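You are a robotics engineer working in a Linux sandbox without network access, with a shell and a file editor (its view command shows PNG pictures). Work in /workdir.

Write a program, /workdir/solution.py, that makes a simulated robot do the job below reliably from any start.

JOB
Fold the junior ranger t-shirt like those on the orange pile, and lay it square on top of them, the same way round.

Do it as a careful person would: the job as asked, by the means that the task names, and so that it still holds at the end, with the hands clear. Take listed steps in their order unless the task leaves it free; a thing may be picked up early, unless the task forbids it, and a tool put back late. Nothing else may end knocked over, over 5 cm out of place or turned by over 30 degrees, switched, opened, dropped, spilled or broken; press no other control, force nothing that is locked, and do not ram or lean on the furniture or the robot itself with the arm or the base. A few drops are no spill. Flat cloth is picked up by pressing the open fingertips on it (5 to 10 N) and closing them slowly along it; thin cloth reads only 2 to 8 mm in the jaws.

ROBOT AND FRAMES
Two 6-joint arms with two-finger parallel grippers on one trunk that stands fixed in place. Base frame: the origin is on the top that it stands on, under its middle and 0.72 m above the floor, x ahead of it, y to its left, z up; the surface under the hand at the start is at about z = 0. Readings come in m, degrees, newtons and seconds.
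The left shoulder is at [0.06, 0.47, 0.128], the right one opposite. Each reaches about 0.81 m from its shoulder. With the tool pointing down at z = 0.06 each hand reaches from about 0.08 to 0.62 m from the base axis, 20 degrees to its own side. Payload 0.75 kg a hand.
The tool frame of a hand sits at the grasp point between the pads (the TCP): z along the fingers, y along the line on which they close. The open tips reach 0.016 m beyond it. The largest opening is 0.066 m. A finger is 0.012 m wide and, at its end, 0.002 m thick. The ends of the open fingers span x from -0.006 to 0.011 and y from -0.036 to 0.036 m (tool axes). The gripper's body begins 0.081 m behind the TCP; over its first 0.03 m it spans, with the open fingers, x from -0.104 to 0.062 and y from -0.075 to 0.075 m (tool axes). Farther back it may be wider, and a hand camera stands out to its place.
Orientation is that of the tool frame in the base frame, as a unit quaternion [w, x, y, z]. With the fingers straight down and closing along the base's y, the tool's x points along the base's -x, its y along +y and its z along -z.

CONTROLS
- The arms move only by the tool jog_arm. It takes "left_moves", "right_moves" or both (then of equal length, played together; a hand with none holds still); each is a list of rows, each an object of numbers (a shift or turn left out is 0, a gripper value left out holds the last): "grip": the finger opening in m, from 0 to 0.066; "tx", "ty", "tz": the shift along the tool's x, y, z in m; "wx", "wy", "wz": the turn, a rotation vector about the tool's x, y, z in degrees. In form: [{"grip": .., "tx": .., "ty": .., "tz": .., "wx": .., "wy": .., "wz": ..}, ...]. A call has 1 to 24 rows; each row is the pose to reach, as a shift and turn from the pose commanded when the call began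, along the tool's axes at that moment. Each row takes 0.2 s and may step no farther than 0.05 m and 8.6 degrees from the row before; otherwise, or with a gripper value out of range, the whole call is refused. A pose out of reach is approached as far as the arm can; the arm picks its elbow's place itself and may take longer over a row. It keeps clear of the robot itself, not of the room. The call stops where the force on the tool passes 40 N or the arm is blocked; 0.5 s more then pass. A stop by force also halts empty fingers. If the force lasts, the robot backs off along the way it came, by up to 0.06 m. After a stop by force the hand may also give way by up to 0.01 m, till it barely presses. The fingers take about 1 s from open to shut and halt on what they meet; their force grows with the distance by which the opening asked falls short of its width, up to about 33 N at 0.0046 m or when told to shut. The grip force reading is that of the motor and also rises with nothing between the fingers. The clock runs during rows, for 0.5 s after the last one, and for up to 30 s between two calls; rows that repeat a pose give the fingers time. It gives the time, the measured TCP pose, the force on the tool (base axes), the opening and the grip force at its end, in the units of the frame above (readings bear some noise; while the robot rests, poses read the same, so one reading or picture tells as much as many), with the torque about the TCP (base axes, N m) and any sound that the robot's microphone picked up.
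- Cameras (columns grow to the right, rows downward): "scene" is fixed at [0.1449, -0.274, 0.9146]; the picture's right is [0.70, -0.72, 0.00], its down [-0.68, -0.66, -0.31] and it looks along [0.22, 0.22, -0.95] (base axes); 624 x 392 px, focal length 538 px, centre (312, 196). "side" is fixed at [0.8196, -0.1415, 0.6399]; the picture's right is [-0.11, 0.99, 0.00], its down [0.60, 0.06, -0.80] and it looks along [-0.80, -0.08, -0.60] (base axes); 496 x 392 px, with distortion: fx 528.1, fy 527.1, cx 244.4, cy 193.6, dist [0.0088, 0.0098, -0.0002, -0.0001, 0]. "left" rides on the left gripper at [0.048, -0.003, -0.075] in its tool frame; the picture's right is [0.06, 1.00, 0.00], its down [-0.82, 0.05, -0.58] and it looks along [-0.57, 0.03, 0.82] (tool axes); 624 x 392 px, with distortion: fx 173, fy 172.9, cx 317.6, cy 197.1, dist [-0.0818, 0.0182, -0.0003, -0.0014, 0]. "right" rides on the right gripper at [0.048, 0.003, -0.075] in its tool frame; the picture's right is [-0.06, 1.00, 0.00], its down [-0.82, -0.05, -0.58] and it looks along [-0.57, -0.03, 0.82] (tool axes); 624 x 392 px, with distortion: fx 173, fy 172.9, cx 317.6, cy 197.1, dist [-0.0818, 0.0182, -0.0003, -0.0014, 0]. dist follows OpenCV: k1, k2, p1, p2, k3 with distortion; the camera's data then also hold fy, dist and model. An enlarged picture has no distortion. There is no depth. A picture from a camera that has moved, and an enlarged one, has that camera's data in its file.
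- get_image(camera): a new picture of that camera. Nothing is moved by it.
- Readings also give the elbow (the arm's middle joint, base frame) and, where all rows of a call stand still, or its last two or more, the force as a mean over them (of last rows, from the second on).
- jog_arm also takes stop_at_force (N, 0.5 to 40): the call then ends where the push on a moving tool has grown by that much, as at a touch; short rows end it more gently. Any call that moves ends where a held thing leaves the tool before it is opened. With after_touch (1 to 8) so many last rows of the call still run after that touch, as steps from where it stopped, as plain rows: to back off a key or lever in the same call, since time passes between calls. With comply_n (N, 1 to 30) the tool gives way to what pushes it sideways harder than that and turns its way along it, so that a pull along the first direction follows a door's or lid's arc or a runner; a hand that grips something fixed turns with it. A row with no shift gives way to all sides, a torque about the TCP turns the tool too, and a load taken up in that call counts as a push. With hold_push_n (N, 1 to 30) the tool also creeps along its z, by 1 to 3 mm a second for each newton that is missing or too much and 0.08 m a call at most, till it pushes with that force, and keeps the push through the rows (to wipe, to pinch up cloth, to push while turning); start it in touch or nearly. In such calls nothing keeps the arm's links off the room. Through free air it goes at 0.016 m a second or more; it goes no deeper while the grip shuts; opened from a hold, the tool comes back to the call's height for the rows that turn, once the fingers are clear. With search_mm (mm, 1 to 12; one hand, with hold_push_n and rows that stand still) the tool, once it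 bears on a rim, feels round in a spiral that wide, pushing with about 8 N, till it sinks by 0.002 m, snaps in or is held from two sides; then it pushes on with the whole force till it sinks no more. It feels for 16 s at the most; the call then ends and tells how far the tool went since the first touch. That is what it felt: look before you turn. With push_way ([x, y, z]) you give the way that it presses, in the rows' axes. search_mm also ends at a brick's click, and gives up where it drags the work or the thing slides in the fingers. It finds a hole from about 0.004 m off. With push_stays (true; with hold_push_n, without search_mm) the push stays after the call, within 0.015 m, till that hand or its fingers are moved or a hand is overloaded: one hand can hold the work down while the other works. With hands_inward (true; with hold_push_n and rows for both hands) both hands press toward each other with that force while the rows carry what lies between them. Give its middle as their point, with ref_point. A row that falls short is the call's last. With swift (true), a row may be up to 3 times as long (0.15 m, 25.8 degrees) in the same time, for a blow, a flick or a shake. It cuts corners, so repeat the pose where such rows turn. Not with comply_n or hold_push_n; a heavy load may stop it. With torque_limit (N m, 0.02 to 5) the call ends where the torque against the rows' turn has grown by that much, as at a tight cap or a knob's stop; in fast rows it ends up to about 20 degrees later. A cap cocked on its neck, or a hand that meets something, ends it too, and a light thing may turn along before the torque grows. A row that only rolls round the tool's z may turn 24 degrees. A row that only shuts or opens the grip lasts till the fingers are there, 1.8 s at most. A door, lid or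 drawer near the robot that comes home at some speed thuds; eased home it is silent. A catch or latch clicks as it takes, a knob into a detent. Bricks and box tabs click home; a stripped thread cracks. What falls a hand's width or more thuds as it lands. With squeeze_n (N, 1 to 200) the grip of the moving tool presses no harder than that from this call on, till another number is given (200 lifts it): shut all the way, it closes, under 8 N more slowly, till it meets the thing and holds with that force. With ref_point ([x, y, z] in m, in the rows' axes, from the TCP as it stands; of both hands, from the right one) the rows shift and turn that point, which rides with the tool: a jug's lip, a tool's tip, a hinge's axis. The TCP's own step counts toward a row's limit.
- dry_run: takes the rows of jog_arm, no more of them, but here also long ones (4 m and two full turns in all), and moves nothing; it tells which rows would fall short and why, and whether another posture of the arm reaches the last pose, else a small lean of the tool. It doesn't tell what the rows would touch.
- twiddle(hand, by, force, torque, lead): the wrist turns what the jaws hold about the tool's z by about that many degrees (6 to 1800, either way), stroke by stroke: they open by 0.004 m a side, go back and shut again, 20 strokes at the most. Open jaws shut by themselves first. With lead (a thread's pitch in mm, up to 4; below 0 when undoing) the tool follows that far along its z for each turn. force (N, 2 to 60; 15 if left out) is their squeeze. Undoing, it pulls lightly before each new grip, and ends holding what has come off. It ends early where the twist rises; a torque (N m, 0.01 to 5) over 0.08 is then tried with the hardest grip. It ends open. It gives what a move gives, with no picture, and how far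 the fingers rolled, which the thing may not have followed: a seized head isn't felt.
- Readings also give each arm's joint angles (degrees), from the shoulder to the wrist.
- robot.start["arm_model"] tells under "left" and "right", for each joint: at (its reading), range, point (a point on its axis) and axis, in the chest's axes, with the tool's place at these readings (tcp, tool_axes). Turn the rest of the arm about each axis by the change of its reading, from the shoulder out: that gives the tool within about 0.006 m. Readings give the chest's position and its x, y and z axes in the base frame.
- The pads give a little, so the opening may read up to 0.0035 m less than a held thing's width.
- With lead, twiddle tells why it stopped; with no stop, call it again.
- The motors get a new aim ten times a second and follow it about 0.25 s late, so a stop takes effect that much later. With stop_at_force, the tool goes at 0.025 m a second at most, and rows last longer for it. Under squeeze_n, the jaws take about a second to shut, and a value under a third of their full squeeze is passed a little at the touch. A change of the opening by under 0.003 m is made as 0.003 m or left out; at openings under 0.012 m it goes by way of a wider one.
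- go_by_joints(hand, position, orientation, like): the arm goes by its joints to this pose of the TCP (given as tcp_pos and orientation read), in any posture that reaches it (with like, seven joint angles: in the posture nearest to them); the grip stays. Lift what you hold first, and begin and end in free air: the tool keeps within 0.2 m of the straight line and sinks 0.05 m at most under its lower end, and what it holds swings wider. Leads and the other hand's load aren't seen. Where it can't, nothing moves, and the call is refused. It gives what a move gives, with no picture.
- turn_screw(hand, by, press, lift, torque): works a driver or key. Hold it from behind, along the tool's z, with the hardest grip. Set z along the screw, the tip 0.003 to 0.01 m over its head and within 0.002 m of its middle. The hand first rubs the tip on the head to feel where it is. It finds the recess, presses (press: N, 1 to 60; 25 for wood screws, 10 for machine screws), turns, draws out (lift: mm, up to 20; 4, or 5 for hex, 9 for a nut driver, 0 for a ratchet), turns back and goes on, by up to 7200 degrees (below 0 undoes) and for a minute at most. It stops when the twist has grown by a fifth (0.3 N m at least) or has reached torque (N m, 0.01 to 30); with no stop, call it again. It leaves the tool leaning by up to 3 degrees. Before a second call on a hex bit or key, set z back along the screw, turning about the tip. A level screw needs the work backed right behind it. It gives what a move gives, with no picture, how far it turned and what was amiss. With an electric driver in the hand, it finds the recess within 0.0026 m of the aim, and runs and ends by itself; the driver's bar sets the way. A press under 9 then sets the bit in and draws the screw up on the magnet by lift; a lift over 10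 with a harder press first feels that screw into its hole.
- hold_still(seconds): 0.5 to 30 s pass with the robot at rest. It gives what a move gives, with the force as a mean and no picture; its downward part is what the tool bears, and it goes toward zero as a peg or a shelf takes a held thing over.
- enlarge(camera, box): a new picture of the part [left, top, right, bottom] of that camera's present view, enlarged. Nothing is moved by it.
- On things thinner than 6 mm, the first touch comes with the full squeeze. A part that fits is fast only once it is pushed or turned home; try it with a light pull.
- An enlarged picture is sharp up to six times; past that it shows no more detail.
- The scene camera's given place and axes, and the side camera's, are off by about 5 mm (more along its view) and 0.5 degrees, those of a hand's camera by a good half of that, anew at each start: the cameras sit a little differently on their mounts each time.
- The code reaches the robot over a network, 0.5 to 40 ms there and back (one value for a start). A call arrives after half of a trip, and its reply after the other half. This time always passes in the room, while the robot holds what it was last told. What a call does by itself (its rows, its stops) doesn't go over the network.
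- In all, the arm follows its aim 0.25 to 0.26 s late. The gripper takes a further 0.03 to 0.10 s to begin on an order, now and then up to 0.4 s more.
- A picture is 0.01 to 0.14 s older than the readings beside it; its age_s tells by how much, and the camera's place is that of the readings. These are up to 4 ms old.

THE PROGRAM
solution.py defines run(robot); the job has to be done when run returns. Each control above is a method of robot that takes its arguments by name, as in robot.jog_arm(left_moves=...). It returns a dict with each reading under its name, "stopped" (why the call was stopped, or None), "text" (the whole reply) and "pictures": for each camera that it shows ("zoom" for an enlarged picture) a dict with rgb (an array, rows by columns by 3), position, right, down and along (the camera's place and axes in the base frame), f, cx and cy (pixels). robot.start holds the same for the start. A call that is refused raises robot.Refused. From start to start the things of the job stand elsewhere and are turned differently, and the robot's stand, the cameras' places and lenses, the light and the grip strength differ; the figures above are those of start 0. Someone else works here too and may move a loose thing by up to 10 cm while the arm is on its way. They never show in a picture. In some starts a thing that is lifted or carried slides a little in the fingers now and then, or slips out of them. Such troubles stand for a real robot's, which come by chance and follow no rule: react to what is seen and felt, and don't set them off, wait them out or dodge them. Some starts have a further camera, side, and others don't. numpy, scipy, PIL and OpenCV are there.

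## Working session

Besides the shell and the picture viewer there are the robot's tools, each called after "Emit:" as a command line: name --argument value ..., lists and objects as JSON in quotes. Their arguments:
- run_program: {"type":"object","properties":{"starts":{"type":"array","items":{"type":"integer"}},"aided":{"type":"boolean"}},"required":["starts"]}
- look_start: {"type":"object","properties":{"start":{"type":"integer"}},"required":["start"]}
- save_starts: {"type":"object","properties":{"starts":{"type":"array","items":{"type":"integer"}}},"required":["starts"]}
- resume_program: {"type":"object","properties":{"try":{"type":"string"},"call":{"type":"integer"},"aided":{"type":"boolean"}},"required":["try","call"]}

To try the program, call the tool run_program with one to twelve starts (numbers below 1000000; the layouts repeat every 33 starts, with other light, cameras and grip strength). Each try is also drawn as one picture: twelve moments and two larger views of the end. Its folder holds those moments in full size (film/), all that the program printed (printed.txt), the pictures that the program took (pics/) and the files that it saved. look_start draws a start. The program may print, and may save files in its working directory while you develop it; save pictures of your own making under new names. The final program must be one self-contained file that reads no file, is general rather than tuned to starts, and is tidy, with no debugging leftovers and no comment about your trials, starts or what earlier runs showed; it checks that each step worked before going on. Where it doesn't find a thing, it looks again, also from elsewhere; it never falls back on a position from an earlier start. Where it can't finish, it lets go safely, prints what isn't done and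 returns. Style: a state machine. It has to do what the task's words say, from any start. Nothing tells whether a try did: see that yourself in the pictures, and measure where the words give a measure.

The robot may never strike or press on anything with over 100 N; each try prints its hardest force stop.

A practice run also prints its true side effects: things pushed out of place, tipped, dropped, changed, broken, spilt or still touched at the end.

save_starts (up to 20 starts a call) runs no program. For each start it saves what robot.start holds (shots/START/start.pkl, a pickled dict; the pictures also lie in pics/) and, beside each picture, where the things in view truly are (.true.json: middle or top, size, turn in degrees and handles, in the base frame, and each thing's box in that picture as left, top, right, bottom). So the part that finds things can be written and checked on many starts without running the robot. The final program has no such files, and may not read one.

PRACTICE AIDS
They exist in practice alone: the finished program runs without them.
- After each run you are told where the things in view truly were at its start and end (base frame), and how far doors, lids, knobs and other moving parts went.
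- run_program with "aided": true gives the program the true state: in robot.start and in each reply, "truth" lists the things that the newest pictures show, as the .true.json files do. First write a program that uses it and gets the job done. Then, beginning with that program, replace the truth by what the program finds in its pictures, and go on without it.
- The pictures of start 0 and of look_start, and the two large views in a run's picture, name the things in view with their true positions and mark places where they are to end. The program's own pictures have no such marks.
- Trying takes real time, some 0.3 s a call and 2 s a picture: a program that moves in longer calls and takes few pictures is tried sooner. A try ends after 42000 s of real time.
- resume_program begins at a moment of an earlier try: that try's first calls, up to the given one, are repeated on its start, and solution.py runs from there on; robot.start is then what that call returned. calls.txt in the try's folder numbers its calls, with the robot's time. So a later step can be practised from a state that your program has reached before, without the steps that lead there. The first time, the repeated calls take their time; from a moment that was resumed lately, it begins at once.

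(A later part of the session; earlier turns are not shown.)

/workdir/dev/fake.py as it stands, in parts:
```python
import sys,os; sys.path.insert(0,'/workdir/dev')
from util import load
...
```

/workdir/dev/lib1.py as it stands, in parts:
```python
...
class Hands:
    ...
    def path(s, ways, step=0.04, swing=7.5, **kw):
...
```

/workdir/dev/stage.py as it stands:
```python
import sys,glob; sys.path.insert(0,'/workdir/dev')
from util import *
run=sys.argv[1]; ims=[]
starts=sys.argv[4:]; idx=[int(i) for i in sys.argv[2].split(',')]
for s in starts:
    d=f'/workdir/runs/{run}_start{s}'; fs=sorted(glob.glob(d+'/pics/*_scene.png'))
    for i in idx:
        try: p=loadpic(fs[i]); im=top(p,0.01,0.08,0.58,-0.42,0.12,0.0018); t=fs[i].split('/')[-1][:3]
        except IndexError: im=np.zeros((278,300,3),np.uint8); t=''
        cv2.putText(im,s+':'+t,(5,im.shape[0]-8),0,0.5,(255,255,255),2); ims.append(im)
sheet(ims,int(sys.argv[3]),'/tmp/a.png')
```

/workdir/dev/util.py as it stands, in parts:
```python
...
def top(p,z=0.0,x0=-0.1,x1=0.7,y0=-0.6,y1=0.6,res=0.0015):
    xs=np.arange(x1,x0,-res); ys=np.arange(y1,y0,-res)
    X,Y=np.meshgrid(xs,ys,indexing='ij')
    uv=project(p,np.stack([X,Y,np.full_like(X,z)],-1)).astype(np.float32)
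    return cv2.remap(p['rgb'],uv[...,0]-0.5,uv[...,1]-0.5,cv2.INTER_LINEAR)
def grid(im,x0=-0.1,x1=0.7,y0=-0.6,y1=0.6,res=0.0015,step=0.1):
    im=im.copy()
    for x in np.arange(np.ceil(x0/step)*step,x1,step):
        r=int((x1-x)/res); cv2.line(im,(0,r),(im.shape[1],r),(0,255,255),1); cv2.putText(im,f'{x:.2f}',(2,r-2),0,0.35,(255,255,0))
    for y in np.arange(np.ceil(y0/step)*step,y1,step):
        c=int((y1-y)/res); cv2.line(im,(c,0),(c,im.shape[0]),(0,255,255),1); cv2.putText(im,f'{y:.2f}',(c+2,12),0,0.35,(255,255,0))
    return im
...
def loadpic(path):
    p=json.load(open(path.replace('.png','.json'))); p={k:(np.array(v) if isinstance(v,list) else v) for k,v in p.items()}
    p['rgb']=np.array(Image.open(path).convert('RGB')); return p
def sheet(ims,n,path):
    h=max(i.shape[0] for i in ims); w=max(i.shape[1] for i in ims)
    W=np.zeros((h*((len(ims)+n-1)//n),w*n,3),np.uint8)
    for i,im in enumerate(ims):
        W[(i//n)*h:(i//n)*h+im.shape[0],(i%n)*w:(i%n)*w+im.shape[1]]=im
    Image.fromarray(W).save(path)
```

```bash
cd /workdir; for s in 1 5 22 26 3 13; do echo == $s; grep -v '^cal' runs/008_start$s/log.txt | head -6 | cut -c1-110; done; echo; grep -A12 '^width' runs/008_start13/log.txt | cut -c1-200; python3 dev/stage.py 008 3,4,6,7 8 3 6 7 8 11 13 17 20; ls runs/008_start3/pics | grep png | tr '\n' ' '
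```

```text
== 1
(0.035, 8, 0.02, 55, 72, (0, 0.03, 0.2), 0.04, 0.06, 'left', 0.12)
shirt [ 0.498 -0.057] 11.464230789302029 0.1661946615561836
[  15s 10] hover  | l [0.454 0.029 0.039] e[ 0 -2  7] r[-0.8 -0.1 -0. ] F[ 1 -1  5] w35.0 | r [ 0.095 -0.043  
[  41s 12] pressed  | l [0.459 0.031 0.019] e[  5   0 -13] r[-0.8 -0.2 -0.1] F[ 2 -4  4] w35.0 | r [ 0.094 -0.
[ 264s 18] shut  | l [0.463 0.029 0.011] e[  9  -2 -21] r[-1.3 -0.9 -0.4] F[-1  1 12] w0.0 | r [ 0.093 -0.041 
[ 308s 20] raised  | l [0.46  0.037 0.02 ] e[  6   6 -52] r[1.  1.  0.1] F[ 1 -1 -6] w0.0 | r [ 0.092 -0.049  
== 5
(0.04, 7, 0.02, 55, 72, (0.015, 0.015, 0.2), 0.04, 0.07, 'left', 0.09)
shirt [ 0.494 -0.056] 11.490841110672854 0.16464823520213356
[  17s 10] hover  | l [0.451 0.029 0.039] e[ 0 -2  7] r[-0.5  0.1  0. ] F[ 1 -2  4] w39.9 | r [ 0.091 -0.043  
[  45s 12] pressed  | l [0.452 0.03  0.02 ] e[  2  -2 -12] r[-0.5  0.2 -0.1] F[ 2 -2  3] w39.9 | r [ 0.089 -0.
[ 287s 18] shut  | l [0.455 0.028 0.015] e[  4  -4 -17] r[-1.  -0.8 -0.5] F[-2  0 12] w0.0 | r [ 0.089 -0.042 
[ 329s 20] raised stopped in row 2 (left hand): the held thing left the tool; the commanded pose is now the me
== 22
(0.04, 7, 0.02, 55, 72, (0.02, 0.06, 0.205), 0.05, 0.065, 'fold', 0.15)
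shirt [ 0.486 -0.057] 11.31081128234028 0.1654350787331309
[  21s 10] hover  | l [0.445 0.03  0.039] e[ 1 -2  7] r[-0.9  0.   0. ] F[ 2 -2  4] w40.0 | r [ 0.083 -0.043  
[  65s 12] pressed  | l [0.446 0.03  0.02 ] e[  1  -2 -12] r[-1.  0. -0.] F[ 2 -3  4] w40.0 | r [ 0.083 -0.042
[ 165s 15] shut  | l [0.449 0.028 0.014] e[  5  -4 -17] r[-1.2 -0.8 -0.4] F[ 2 -3 12] w0.0 | r [ 0.082 -0.041 
[ 198s 16] raised  | l [0.445 0.035 0.026] e[  1   3 -46] r[0.9 1.  0.1] F[-3  1 -6] w0.0 | r [ 0.081 -0.048  
== 26
(0.04, 7, 0.02, 55, 72, (0.01, 0.015, 0.205), 0.066, 0.065, 'left', 0.12)
shirt [ 0.492 -0.051] 11.545081185192169 0.16614150285395174
[  15s 10] hover  | l [0.448 0.034 0.039] e[-2 -3  7] r[-0.7 -0.1 -0.1] F[ 2 -5  4] w40.0 | r [ 0.089 -0.035  
[  41s 12] pressed  | l [0.45  0.034 0.02 ] e[  1  -4 -11] r[-0.8 -0.1 -0.4] F[ 2 -2  5] w40.0 | r [ 0.088 -0.
[ 242s 18] shut  | l [0.452 0.032 0.014] e[  3  -5 -18] r[-1.  -0.4 -0.4] F[-10  11   9] w1.2 | r [ 0.087 -0.0
[ 289s 20] raised stopped in row 2 (left hand): the held thing left the tool; the commanded pose is now the me
== 3
(0.035, 8, 0.02, 55, 72, (0.01, 0.03, 0.205), 0.05, 0.06, 'corner', 0.09)
shirt [ 0.501 -0.044] 12.58364957358075 0.16743120661597993
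[  23s 10] hover  | l [0.459 0.041 0.038] e[ 1 -3  6] r[-0.8 -0.  -0.1] F[ 1 -1  4] w35.0 | r [ 0.096 -0.037  
[  75s 12] pressed  | l [0.461 0.039 0.024] e[ 3 -5 -7] r[-1.3 -0.7 -0.3] F[ 2 -4 10] w35.3 | r [ 0.096 -0.036
[ 327s 18] shut  | l [0.462 0.039 0.024] e[ 5 -5 -8] r[-1.4 -0.8 -0.1] F[-2  2 12] w3.6 | r [ 0.096 -0.036  0.
[ 357s 19] raised  | l [0.46  0.043 0.044] e[  2  -1 -28] r[0.2 0.4 0.1] F[-7  8 -3] w3.6 | r [ 0.094 -0.043  
== 13
(0.04, 7, 0.02, 55, 76, (0.01, 0.045, 0.2), 0.06, 0.07, 'corner', 0.12)
shirt [ 0.489 -0.051] 12.106287187153175 0.1657370187874621
[  24s 10] hover  | l [0.446 0.035 0.039] e[ 0 -2  7] r[-0.7 -0.1  0.1] F[ 1 -2  3] w40.1 | r [ 0.084 -0.041  
[  56s 12] pressed  | l [0.448 0.035 0.02 ] e[  2  -2 -11] r[-0.7 -0.1  0. ] F[ 1 -2  4] w40.1 | r [ 0.083 -0.
[ 442s 22] shut  | l [0.45  0.033 0.019] e[  4  -4 -13] r[-1.3 -0.5 -0.1] F[-3  3 10] w4.4 | r [ 0.082 -0.04  
[ 478s 24] raised  | l [0.447 0.037 0.038] e[  1   0 -34] r[0.3 0.7 0.1] F[-5  5 -3] w4.4 | r [ 0.081 -0.046  

width 0.17352483699673596 0.18899182647015778
pitch 43.0
[1184s 67] hover  | l [ 0.208 -0.141  0.029] e[ 0  1 -2] r[0.6 0.  0.3] F[ 1 17  2] w59.8 | r [ 0.375 -0.181  0.042] e[7 2 5] r[ 0.3 -0.3 -0.3] F[2 1 4] w59.8
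[1223s 69] pressed  | l [ 0.217 -0.148  0.025] e[ 8 -7 -6] r[-0.5 -0.6 -0.1] F[-3 14  7] w59.8 | r [ 0.37  -0.181  0.023] e[  2   2 -14] r[ 0.3 -0.5 -0.5] F[2 1 4] w59.8
[1295s 71] shut  | l [ 0.226 -0.153  0.024] e[ 18 -12  -7] r[-1.3 -1.  -0.3] F[-2  8 10] w5.4 | r [ 0.368 -0.179  0.012] e[  1   4 -25] r[ 0.5 -0.8 -0.6] F[ 3  0 16] w0.0
[1327s 72] raised  | l [ 0.227 -0.145  0.026] e[ 18  -4 -45] r[ 1.7 -0.1 -0.1] F[ 1 -4 -6] w5.4 | r [ 0.359 -0.183  0.031] e[ -9   0 -46] r[-0.8  1.3  0.1] F[ 1  0 -6] w0.0
000_left.png 000_right.png 000_scene.png 000_side.png 002_scene.png 004_left.png 005_right.png 008_left.png 009_right.png 023_scene.png 024_left.png 025_right.png 032_scene.png 033_side.png 040_scene.png 041_left.png 042_right.png 043_side.png 045_scene.png 051_side.png 053_scene.png 054_side.png 056_side.png 059_side.png 061_side.png 066_scene.png 067_side.png 073_side.png 075_side.png 076_scene.png 078_side.png 080_side.png 082_side.png 087_left.png 090_scene.png 091_side.png 
```

View /tmp/a.png

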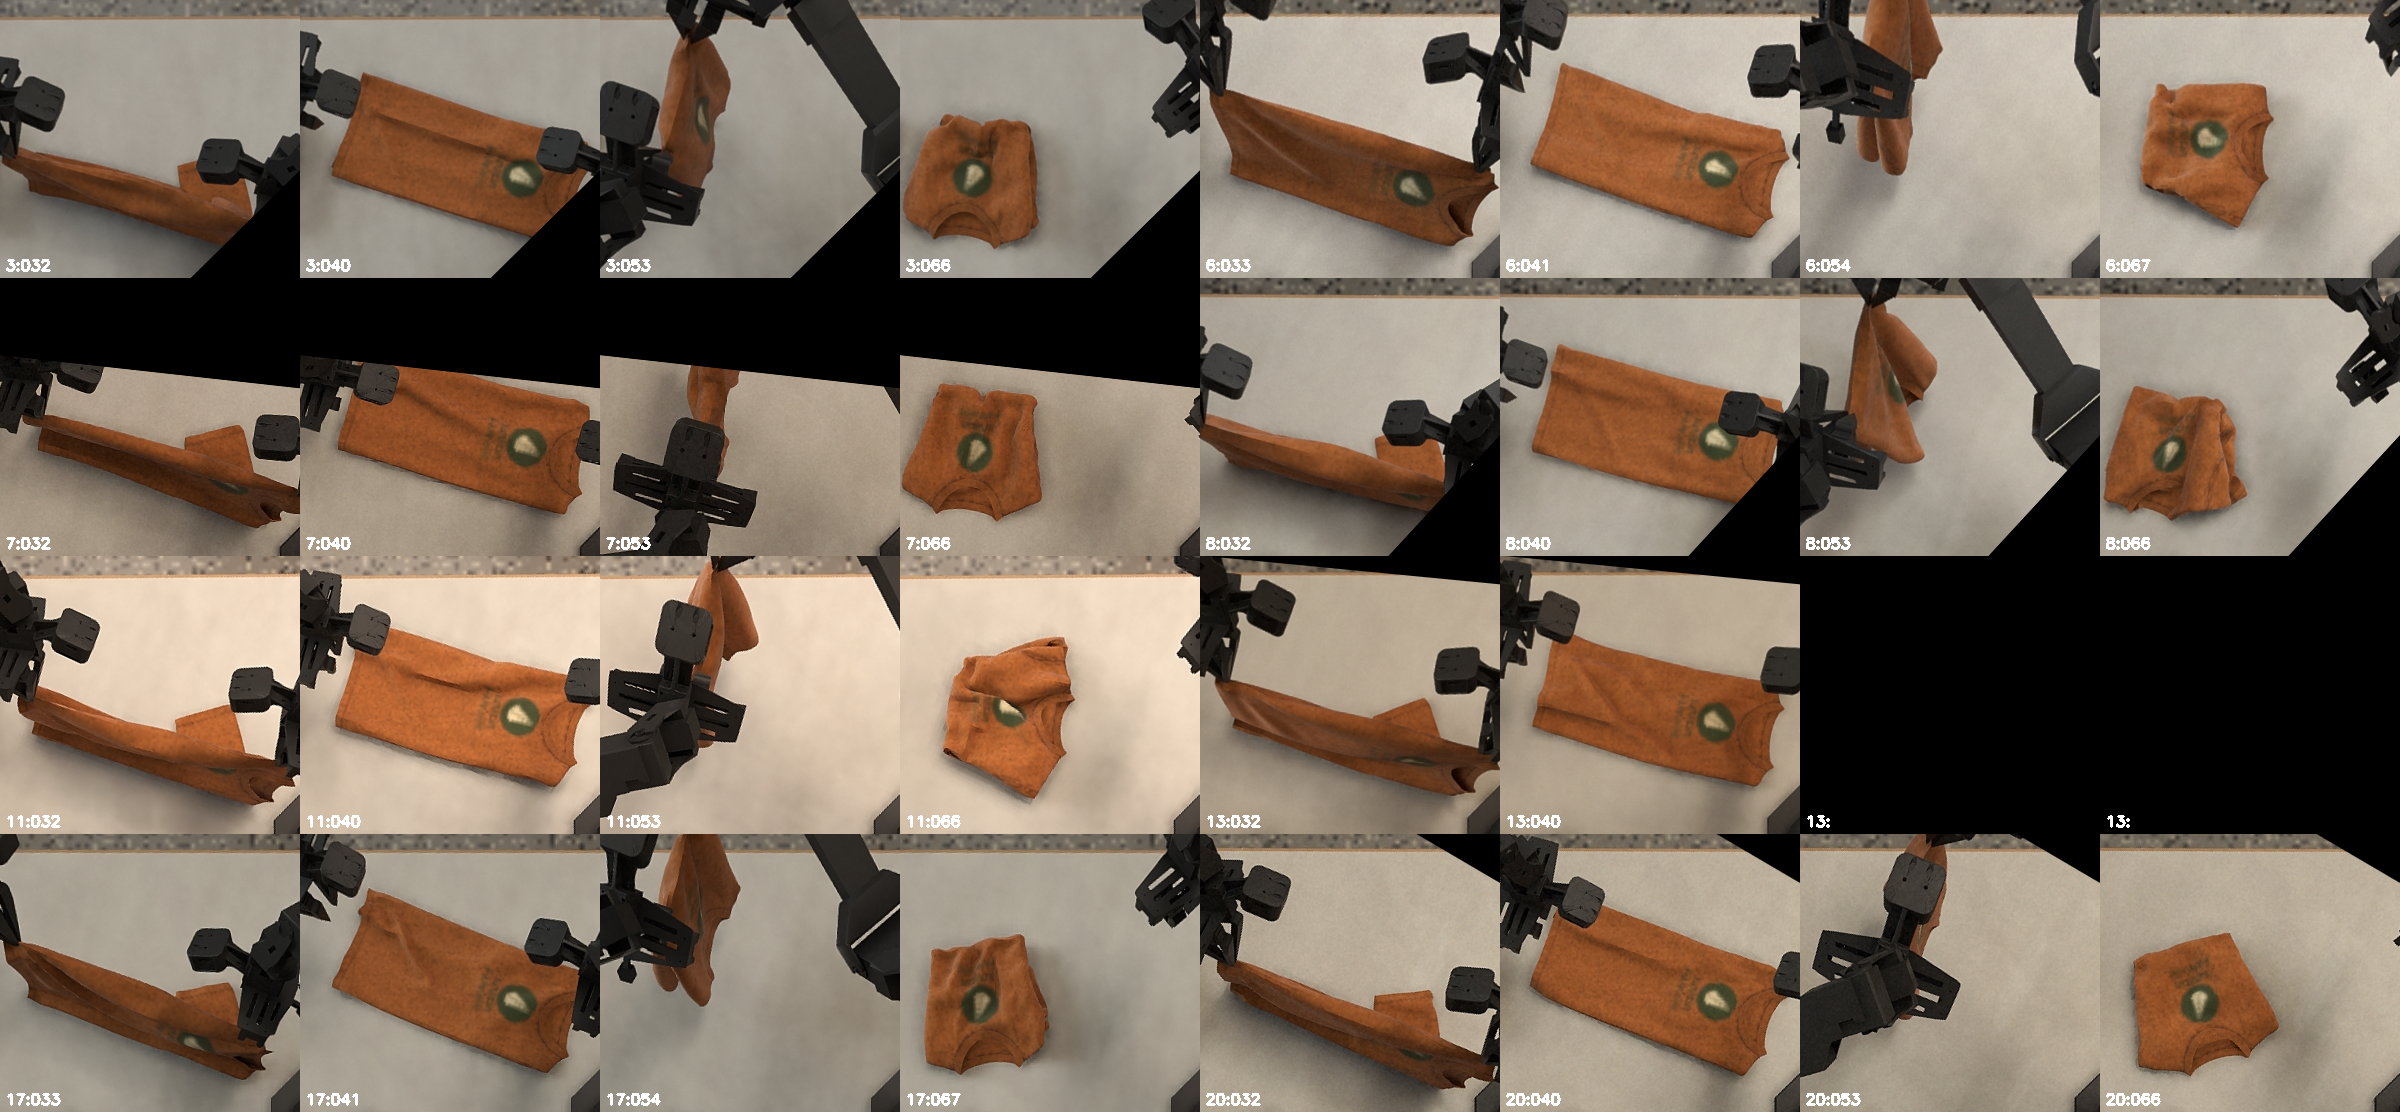

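```bash
cd /workdir; cat > dev/sides.py <<'E'
import sys,glob; sys.path.insert(0,'/workdir/dev')
from util import *
run=sys.argv[1]; cam=sys.argv[2]; idx=[int(i) for i in sys.argv[3].split(',')]; sc=float(sys.argv[4]); ims=[]
for s in sys.argv[5:]:
    fs=sorted(glob.glob(f'/workdir/runs/{run}_start{s}/pics/*_{cam}.png'))
    for i in idx:
        try: im=np.array(Image.open(fs[i]).convert('RGB')); t=fs[i].split('/')[-1][:3]
        except IndexError: im=np.zeros((392,496,3),np.uint8); t=''
        im=cv2.resize(im,None,fx=sc,fy=sc,interpolation=cv2.INTER_AREA); cv2.putText(im,s+':'+t,(5,im.shape[0]-8),0,0.5,(255,255,255),2); ims.append(im)
sheet(ims,len(idx),'/tmp/a.png')
E
python3 dev/sides.py 008 side 3,4,5,6,7,8 0.62 20 7 8 3 17; for s in 20 7 8 3 17 6 11; do echo == $s; grep -A6 '^width' runs/008_start$s/log.txt | tail -5 | sed -E 's/ r\[[^]]*\]//g' | cut -c8-150; done
```

```text
== 20
62] hover  | l [ 0.228 -0.121  0.035] e[ 1  2 -1] F[-4 18  2] w45.2 | r [ 0.39  -0.184  0.039] e[ 7 -3  2] F[2 1 4] w44.8
64] pressed  | l [ 0.233 -0.127  0.027] e[ 7 -4 -9] F[-3 11  8] w45.2 | r [ 0.385 -0.181  0.021] e[  2   0 -16] F[3 1 4] w44.8
70] shut  | l [ 0.237 -0.131  0.026] e[ 11  -8 -10] F[-2  0 12] w4.2 | r [ 0.384 -0.179  0.017] e[  1   2 -20] F[ 1  0 10] w6.2
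72] raised  | l [ 0.237 -0.122  0.033] e[ 11   1 -42] F[ 0 -1 -6] w4.2 | r [ 0.377 -0.183  0.039] e[ -6  -1 -39] F[ 2  1 -6] w4.4
75] hang  | l [ 0.265 -0.033  0.279] e[-4 -1 -1] F[ 0 -1 -7] w4.2 | r [ 0.424 -0.086  0.276] e[ 9  1 -4] F[11  8  4] w4.2
== 7
63] hover  | l [ 0.239 -0.143  0.028] e[ 0  0 -2] F[-1 18  4] w59.5 | r [ 0.385 -0.184  0.04 ] e[ 6 -1  3] F[2 1 4] w60.2
65] pressed  | l [ 0.247 -0.151  0.025] e[ 8 -8 -5] F[-2 18  7] w59.5 | r [ 0.381 -0.183  0.023] e[  3   0 -14] F[3 1 6] w60.2
67] shut  | l [ 0.257 -0.156  0.025] e[ 18 -13  -6] F[-4 15 11] w6.4 | r [ 0.38  -0.18   0.022] e[  2   3 -16] F[ 0 -2 11] w6.4
68] raised  | l [ 0.258 -0.149  0.027] e[ 19  -6 -44] F[ 0 -3 -5] w6.1 | r [ 0.374 -0.185  0.041] e[ -5  -2 -36] F[ 1  0 -7] w6.1
71] hang  | l [ 0.269 -0.051  0.273] e[-11   0  -7] F[ 0 -2 -5] w6.1 | r [ 0.412 -0.085  0.277] e[ 9  1 -3] F[16 14  9] w6.1
== 8
64] hover  | l [ 0.23  -0.133  0.03 ] e[ 0  4 -2] F[-1 18  2] w34.5 | r [ 0.384 -0.176  0.041] e[6 0 4] F[2 1 4] w35.2
66] pressed  | l [ 0.239 -0.139  0.022] e[ 10  -2 -10] F[-4 18  6] w34.5 | r [ 0.379 -0.175  0.022] e[  0   1 -15] F[1 0 4] w35.2
72] shut  | l [ 0.248 -0.147  0.021] e[ 19 -10 -11] F[-2 -1 12] w7.5 | r [ 0.378 -0.172  0.019] e[  0   4 -18] F[ 4  2 10] w5.0
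74] raised  | l [ 0.252 -0.138  0.024] e[ 23   0 -48] F[ 0 -4 -6] w7.3 | r [ 0.373 -0.176  0.041] e[ -6   0 -36] F[ 1  1 -6] w2.0
77] hang  | l [ 0.259 -0.042  0.274] e[-10   3  -6] F[ 0 -1 -5] w7.3 | r [ 0.408 -0.077  0.277] e[ 9  2 -3] F[15 12  8] w2.0
== 3
57] hover  | l [ 0.227 -0.132  0.031] e[-3  1 -2] F[-2 14  2] w50.1 | r [ 0.369 -0.179  0.039] e[ 4 -3  2] F[1 1 4] w50.1
59] pressed  | l [ 0.233 -0.14   0.028] e[ 3 -6 -6] F[-2 15 10] w50.1 | r [ 0.367 -0.179  0.025] e[  2  -3 -13] F[ 5  2 16] w50.1
61] shut  | l [ 0.24  -0.143  0.027] e[11 -9 -6] F[-1 -6 12] w3.9 | r [ 0.366 -0.177  0.025] e[  1  -1 -12] F[ 3  2 12] w6.7
62] raised  | l [ 0.24  -0.136  0.037] e[ 10  -2 -37] F[ 0  2 -3] w3.9 | r [ 0.36  -0.181  0.043] e[ -4  -5 -34] F[ 0  0 -7] w6.4
65] hang  | l [ 0.257 -0.04   0.275] e[-11   0  -5] F[ 1 -4 -5] w3.9 | r [ 0.402 -0.083  0.276] e[ 8 -3 -4] F[ 2  2 -4] w6.4
== 17
64] hover  | l [ 0.243 -0.137  0.033] e[ 0  1 -1] F[-3 18  1] w44.9 | r [ 0.369 -0.19   0.04 ] e[ 4 -1  3] F[0 1 4] w45.2
66] pressed  | l [ 0.251 -0.145  0.023] e[  8  -7 -10] F[-4 18  6] w44.9 | r [ 0.367 -0.187  0.024] e[  3   1 -13] F[ 3 -1 13] w45.2
72] shut  | l [ 0.258 -0.152  0.023] e[ 15 -13 -10] F[-4 10 12] w6.5 | r [ 0.366 -0.186  0.025] e[  2   2 -13] F[ 1  0 11] w7.1
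73] raised  | l [ 0.26  -0.144  0.031] e[ 17  -6 -42] F[-1  8 -4] w6.5 | r [ 0.361 -0.189  0.047] e[ -3   0 -30] F[ 1  0 -5] w7.1
76] hang  | l [ 0.286 -0.052  0.272] e[-5 -2 -8] F[ 1 -3 -6] w6.5 | r [ 0.403 -0.099  0.288] e[ 4 -4  8] F[-11 -10  -7] w7.1
== 6
63] hover  | l [ 0.214 -0.13   0.03 ] e[-1  2 -4] F[-2 18  1] w49.8 | r [ 0.375 -0.18   0.04 ] e[6 0 3] F[1 1 4] w50.4
65] pressed  | l [ 0.222 -0.139  0.023] e[  7  -7 -11] F[-3 19  7] w49.8 | r [ 0.371 -0.18   0.023] e[  3   0 -15] F[2 1 6] w50.4
67] shut  | l [ 0.227 -0.141  0.023] e[ 12 -10 -11] F[-3 13  9] w4.3 | r [ 0.37  -0.178  0.022] e[  2   2 -15] F[ 2  0 11] w5.0
68] raised  | l [ 0.227 -0.135  0.034] e[ 12  -3 -40] F[ 0  4 -3] w4.2 | r [ 0.363 -0.182  0.044] e[ -5  -2 -33] F[ 0  0 -6] w5.0
71] hang  | l [ 0.249 -0.04   0.269] e[ -5  -1 -11] F[ 1 -3 -4] w4.2 | r [ 0.404 -0.083  0.274] e[ 8  1 -6] F[8 7 1] w4.9
== 11
60] hover  | l [ 0.236 -0.138  0.028] e[ 2  2 -3] F[-2 19  1] w44.7 | r [ 0.389 -0.18   0.039] e[6 1 2] F[ 1 -1  4] w45.2
61] pressed  | l [ 0.245 -0.145  0.022] e[10 -4 -9] F[-4 18  8] w44.7 | r [ 0.384 -0.179  0.021] e[  1   2 -16] F[2 1 4] w45.2
68] shut  | l [ 0.254 -0.152  0.021] e[ 19 -12 -10] F[-4 16 10] w6.1 | r [ 0.382 -0.177  0.013] e[ -1   4 -24] F[ 3  1 11] w4.3
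70] raised  | l [ 0.257 -0.145  0.029] e[ 23  -4 -42] F[ 0  5 -5] w4.6 | r [ 0.375 -0.182  0.034] e[ -8  -1 -43] F[ 2  1 -6] w3.5
72] hang  | l [ 0.269 -0.049  0.271] e[-8 -1 -9] F[ 1 -1 -6] w4.6 | r [ 0.414 -0.08   0.278] e[ 9  3 -2] F[16 13  9] w3.5
```

View /tmp/a.png

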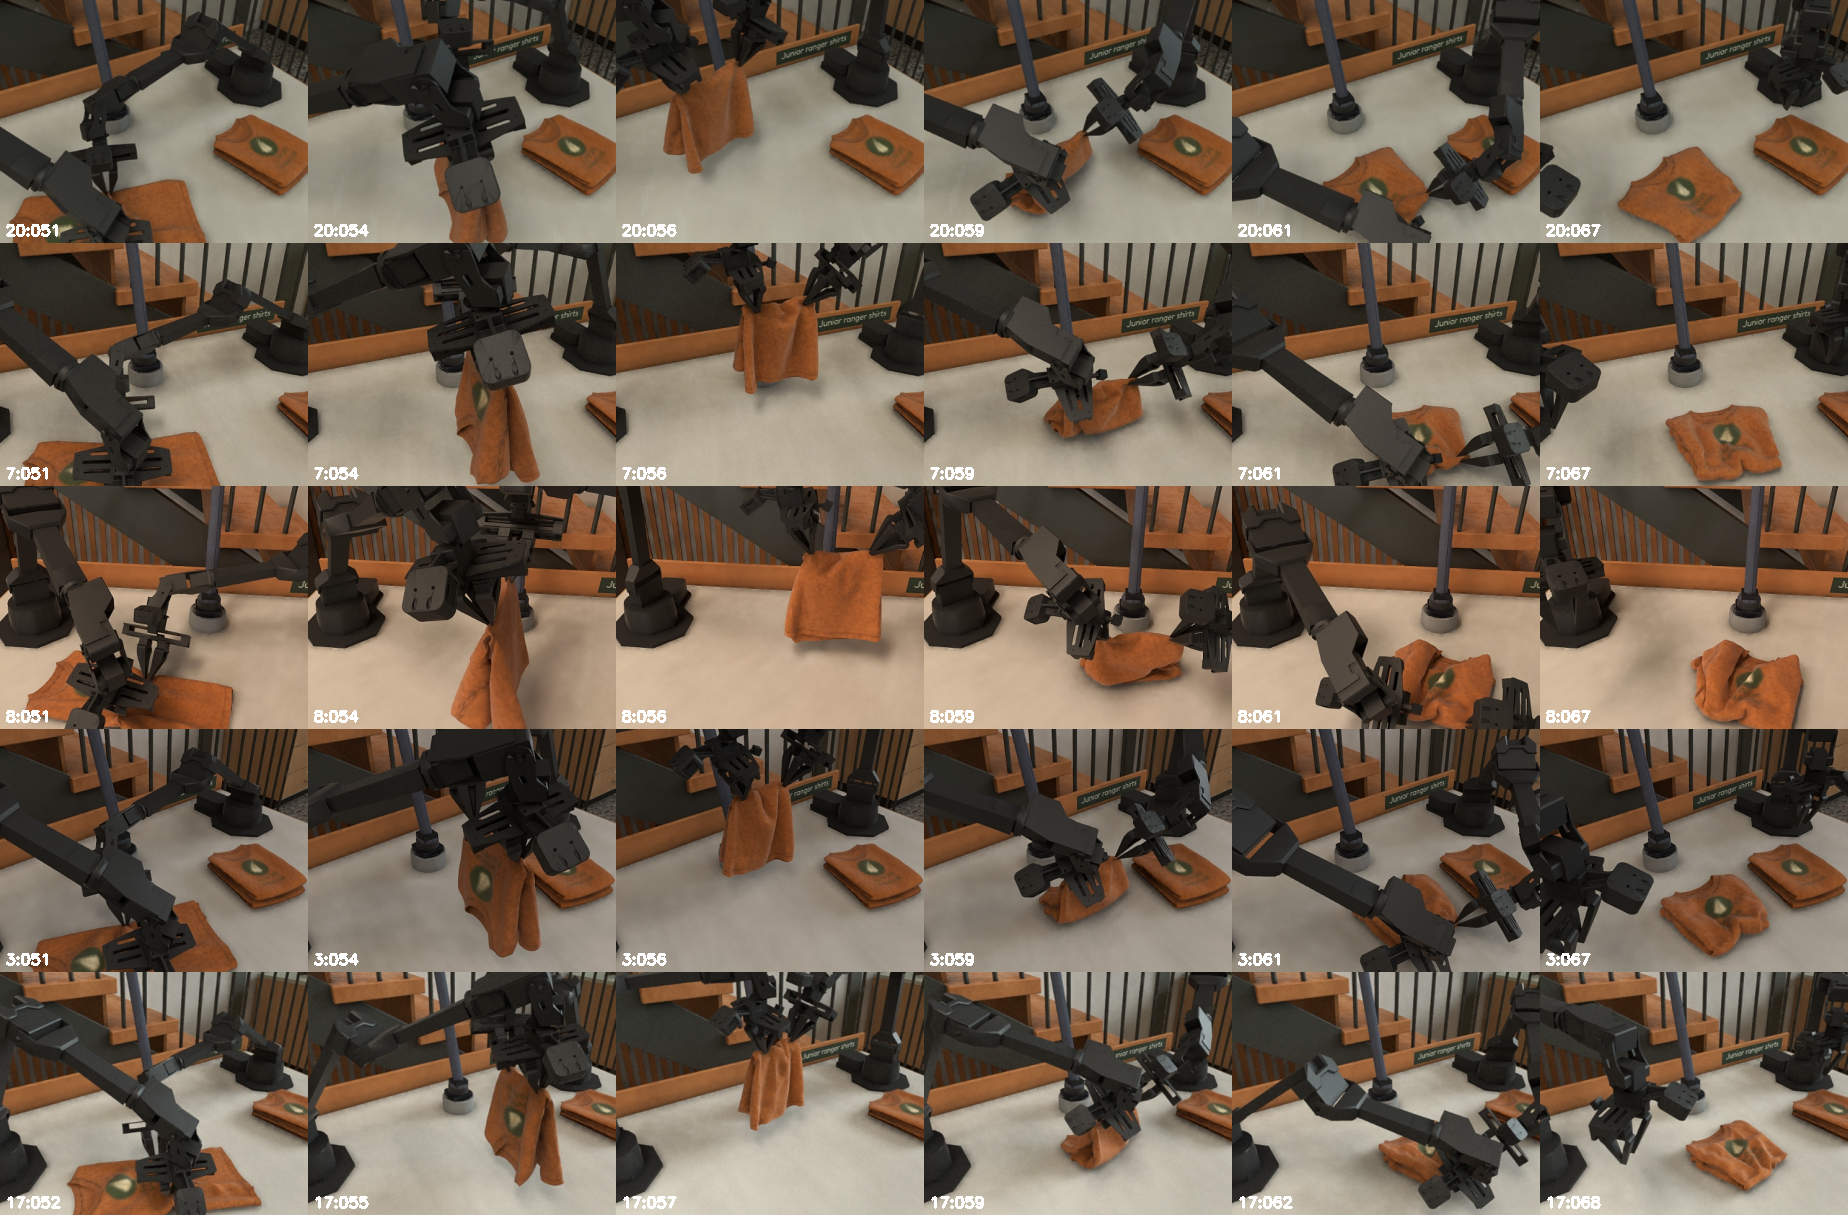

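```bash
cd /workdir; python3 dev/sides.py 008 side 9,10,11,12,13,14 0.62 8 6 3 17 20 7; for s in 20 7; do grep -E 'beside|pushed' runs/008_start$s/log.txt | cut -c8-100; done
```

```text
94] beside  | l [0.272 0.406 0.02 ] e[-1 -2 -4] r[-0.7 -0.6 -0.1] F[1 0 4] w66.0 | r [ 0.329 
97] pushed  | l [0.3   0.293 0.019] e[-3  1 -5] r[-0.6  0.1  0.1] F[-7  5  0] w66.0 | r [ 0.3
103] beside  | l [0.469 0.236 0.024] e[-3 -2  0] r[-0.8 -0.2 -0.1] F[ 1 -2  3] w66.0 | r [ 0.
105] pushed  | l [0.382 0.217 0.019] e[ 6  5 -5] r[-0.3  0.   1.4] F[12 -4  1] w66.0 | r [ 0.
92] beside  | l [0.361 0.463 0.024] e[ 3 -2  0] r[-0.8 -0.3  0.1] F[1 0 4] w65.9 | r [ 0.331 
95] pushed  | l [0.35  0.347 0.023] e[ 0  1 -1] r[-0.6  0.1 -0.2] F[-6  5  2] w65.9 | r [ 0.3
101] beside  | l [0.496 0.239 0.027] e[ 3 -2  3] r[-0.7 -0.3  0.2] F[ 2 -1  5] w65.9 | r [ 0.
103] pushed  | l [0.397 0.248 0.019] e[ 4  0 -5] r[0.  0.3 0.3] F[11 -6 -2] w65.9 | r [ 0.331
```

View /tmp/a.png

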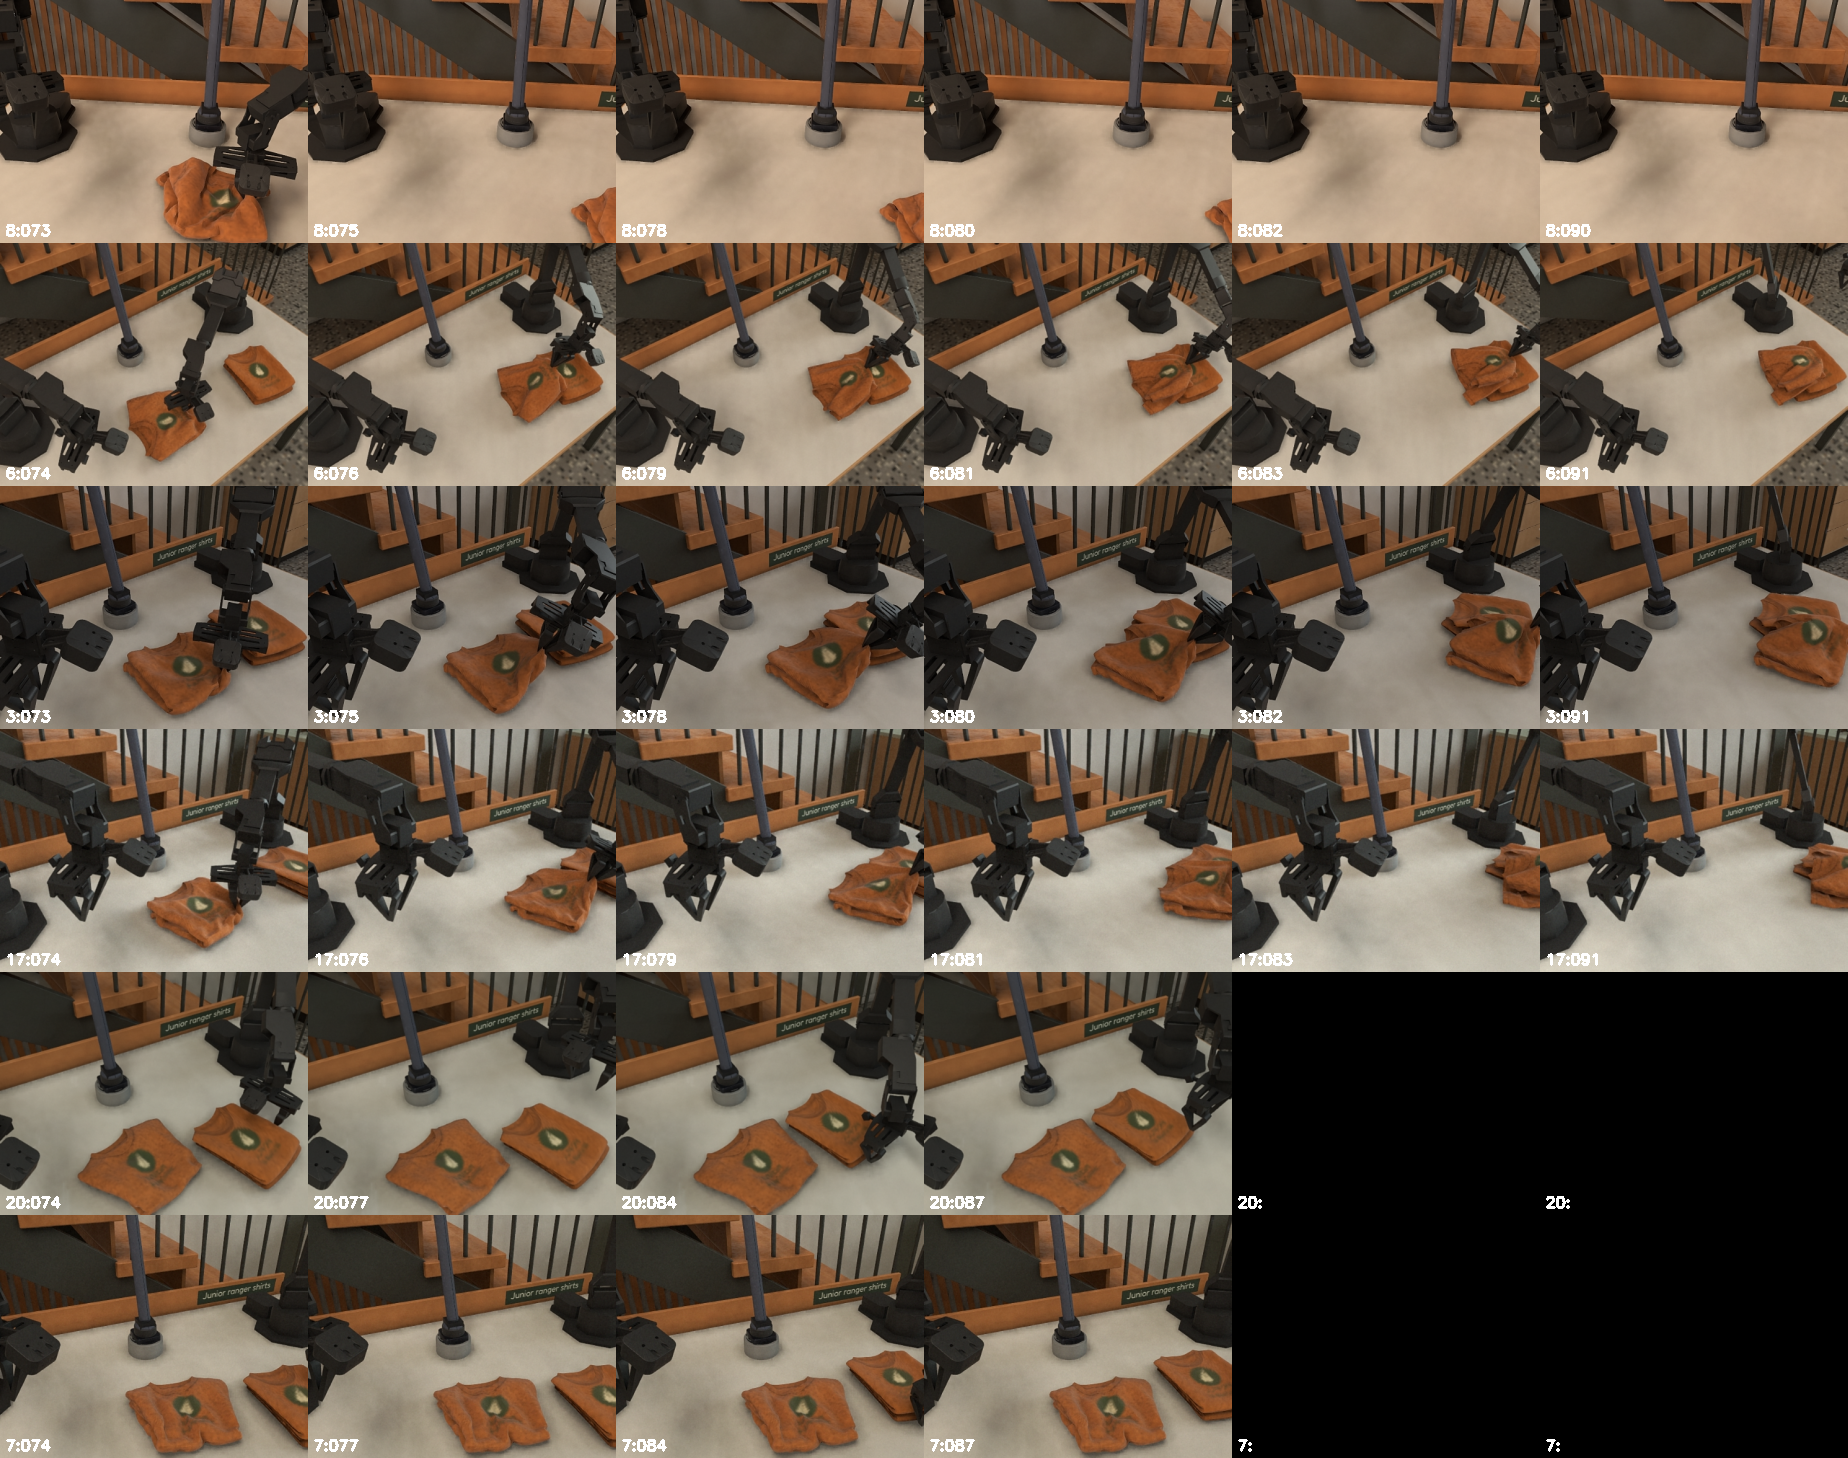

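```bash
cd /workdir; cat > /tmp/v.py <<'E'
import sys,glob; sys.path.insert(0,'/workdir/dev')
from util import *
ims=[]
for d,n,z,(x0,x1,y0,y1) in [('20','066_scene',0.012,(0.1,0.45,-0.22,0.13)),('7','066_scene',0.012,(0.1,0.45,-0.2,0.15)),('20','040_scene',0.008,(0.1,0.5,-0.42,0.13))]:
    p=loadpic(f'/workdir/runs/008_start{d}/pics/{n}.png'); ims.append(grid(top(p,z,x0,x1,y0,y1,0.0008),x0,x1,y0,y1,0.0008,0.05))
fs=sorted(glob.glob('/workdir/runs/008_start20/pics/*_left.png'))
ims+=[loadpic(f)['rgb'] for f in fs[-5:-3]]+[loadpic(fs[-1])['rgb']]
sheet(ims,3,'/tmp/a.png')
E
python3 /tmp/v.py
```

```text
(no output)
```

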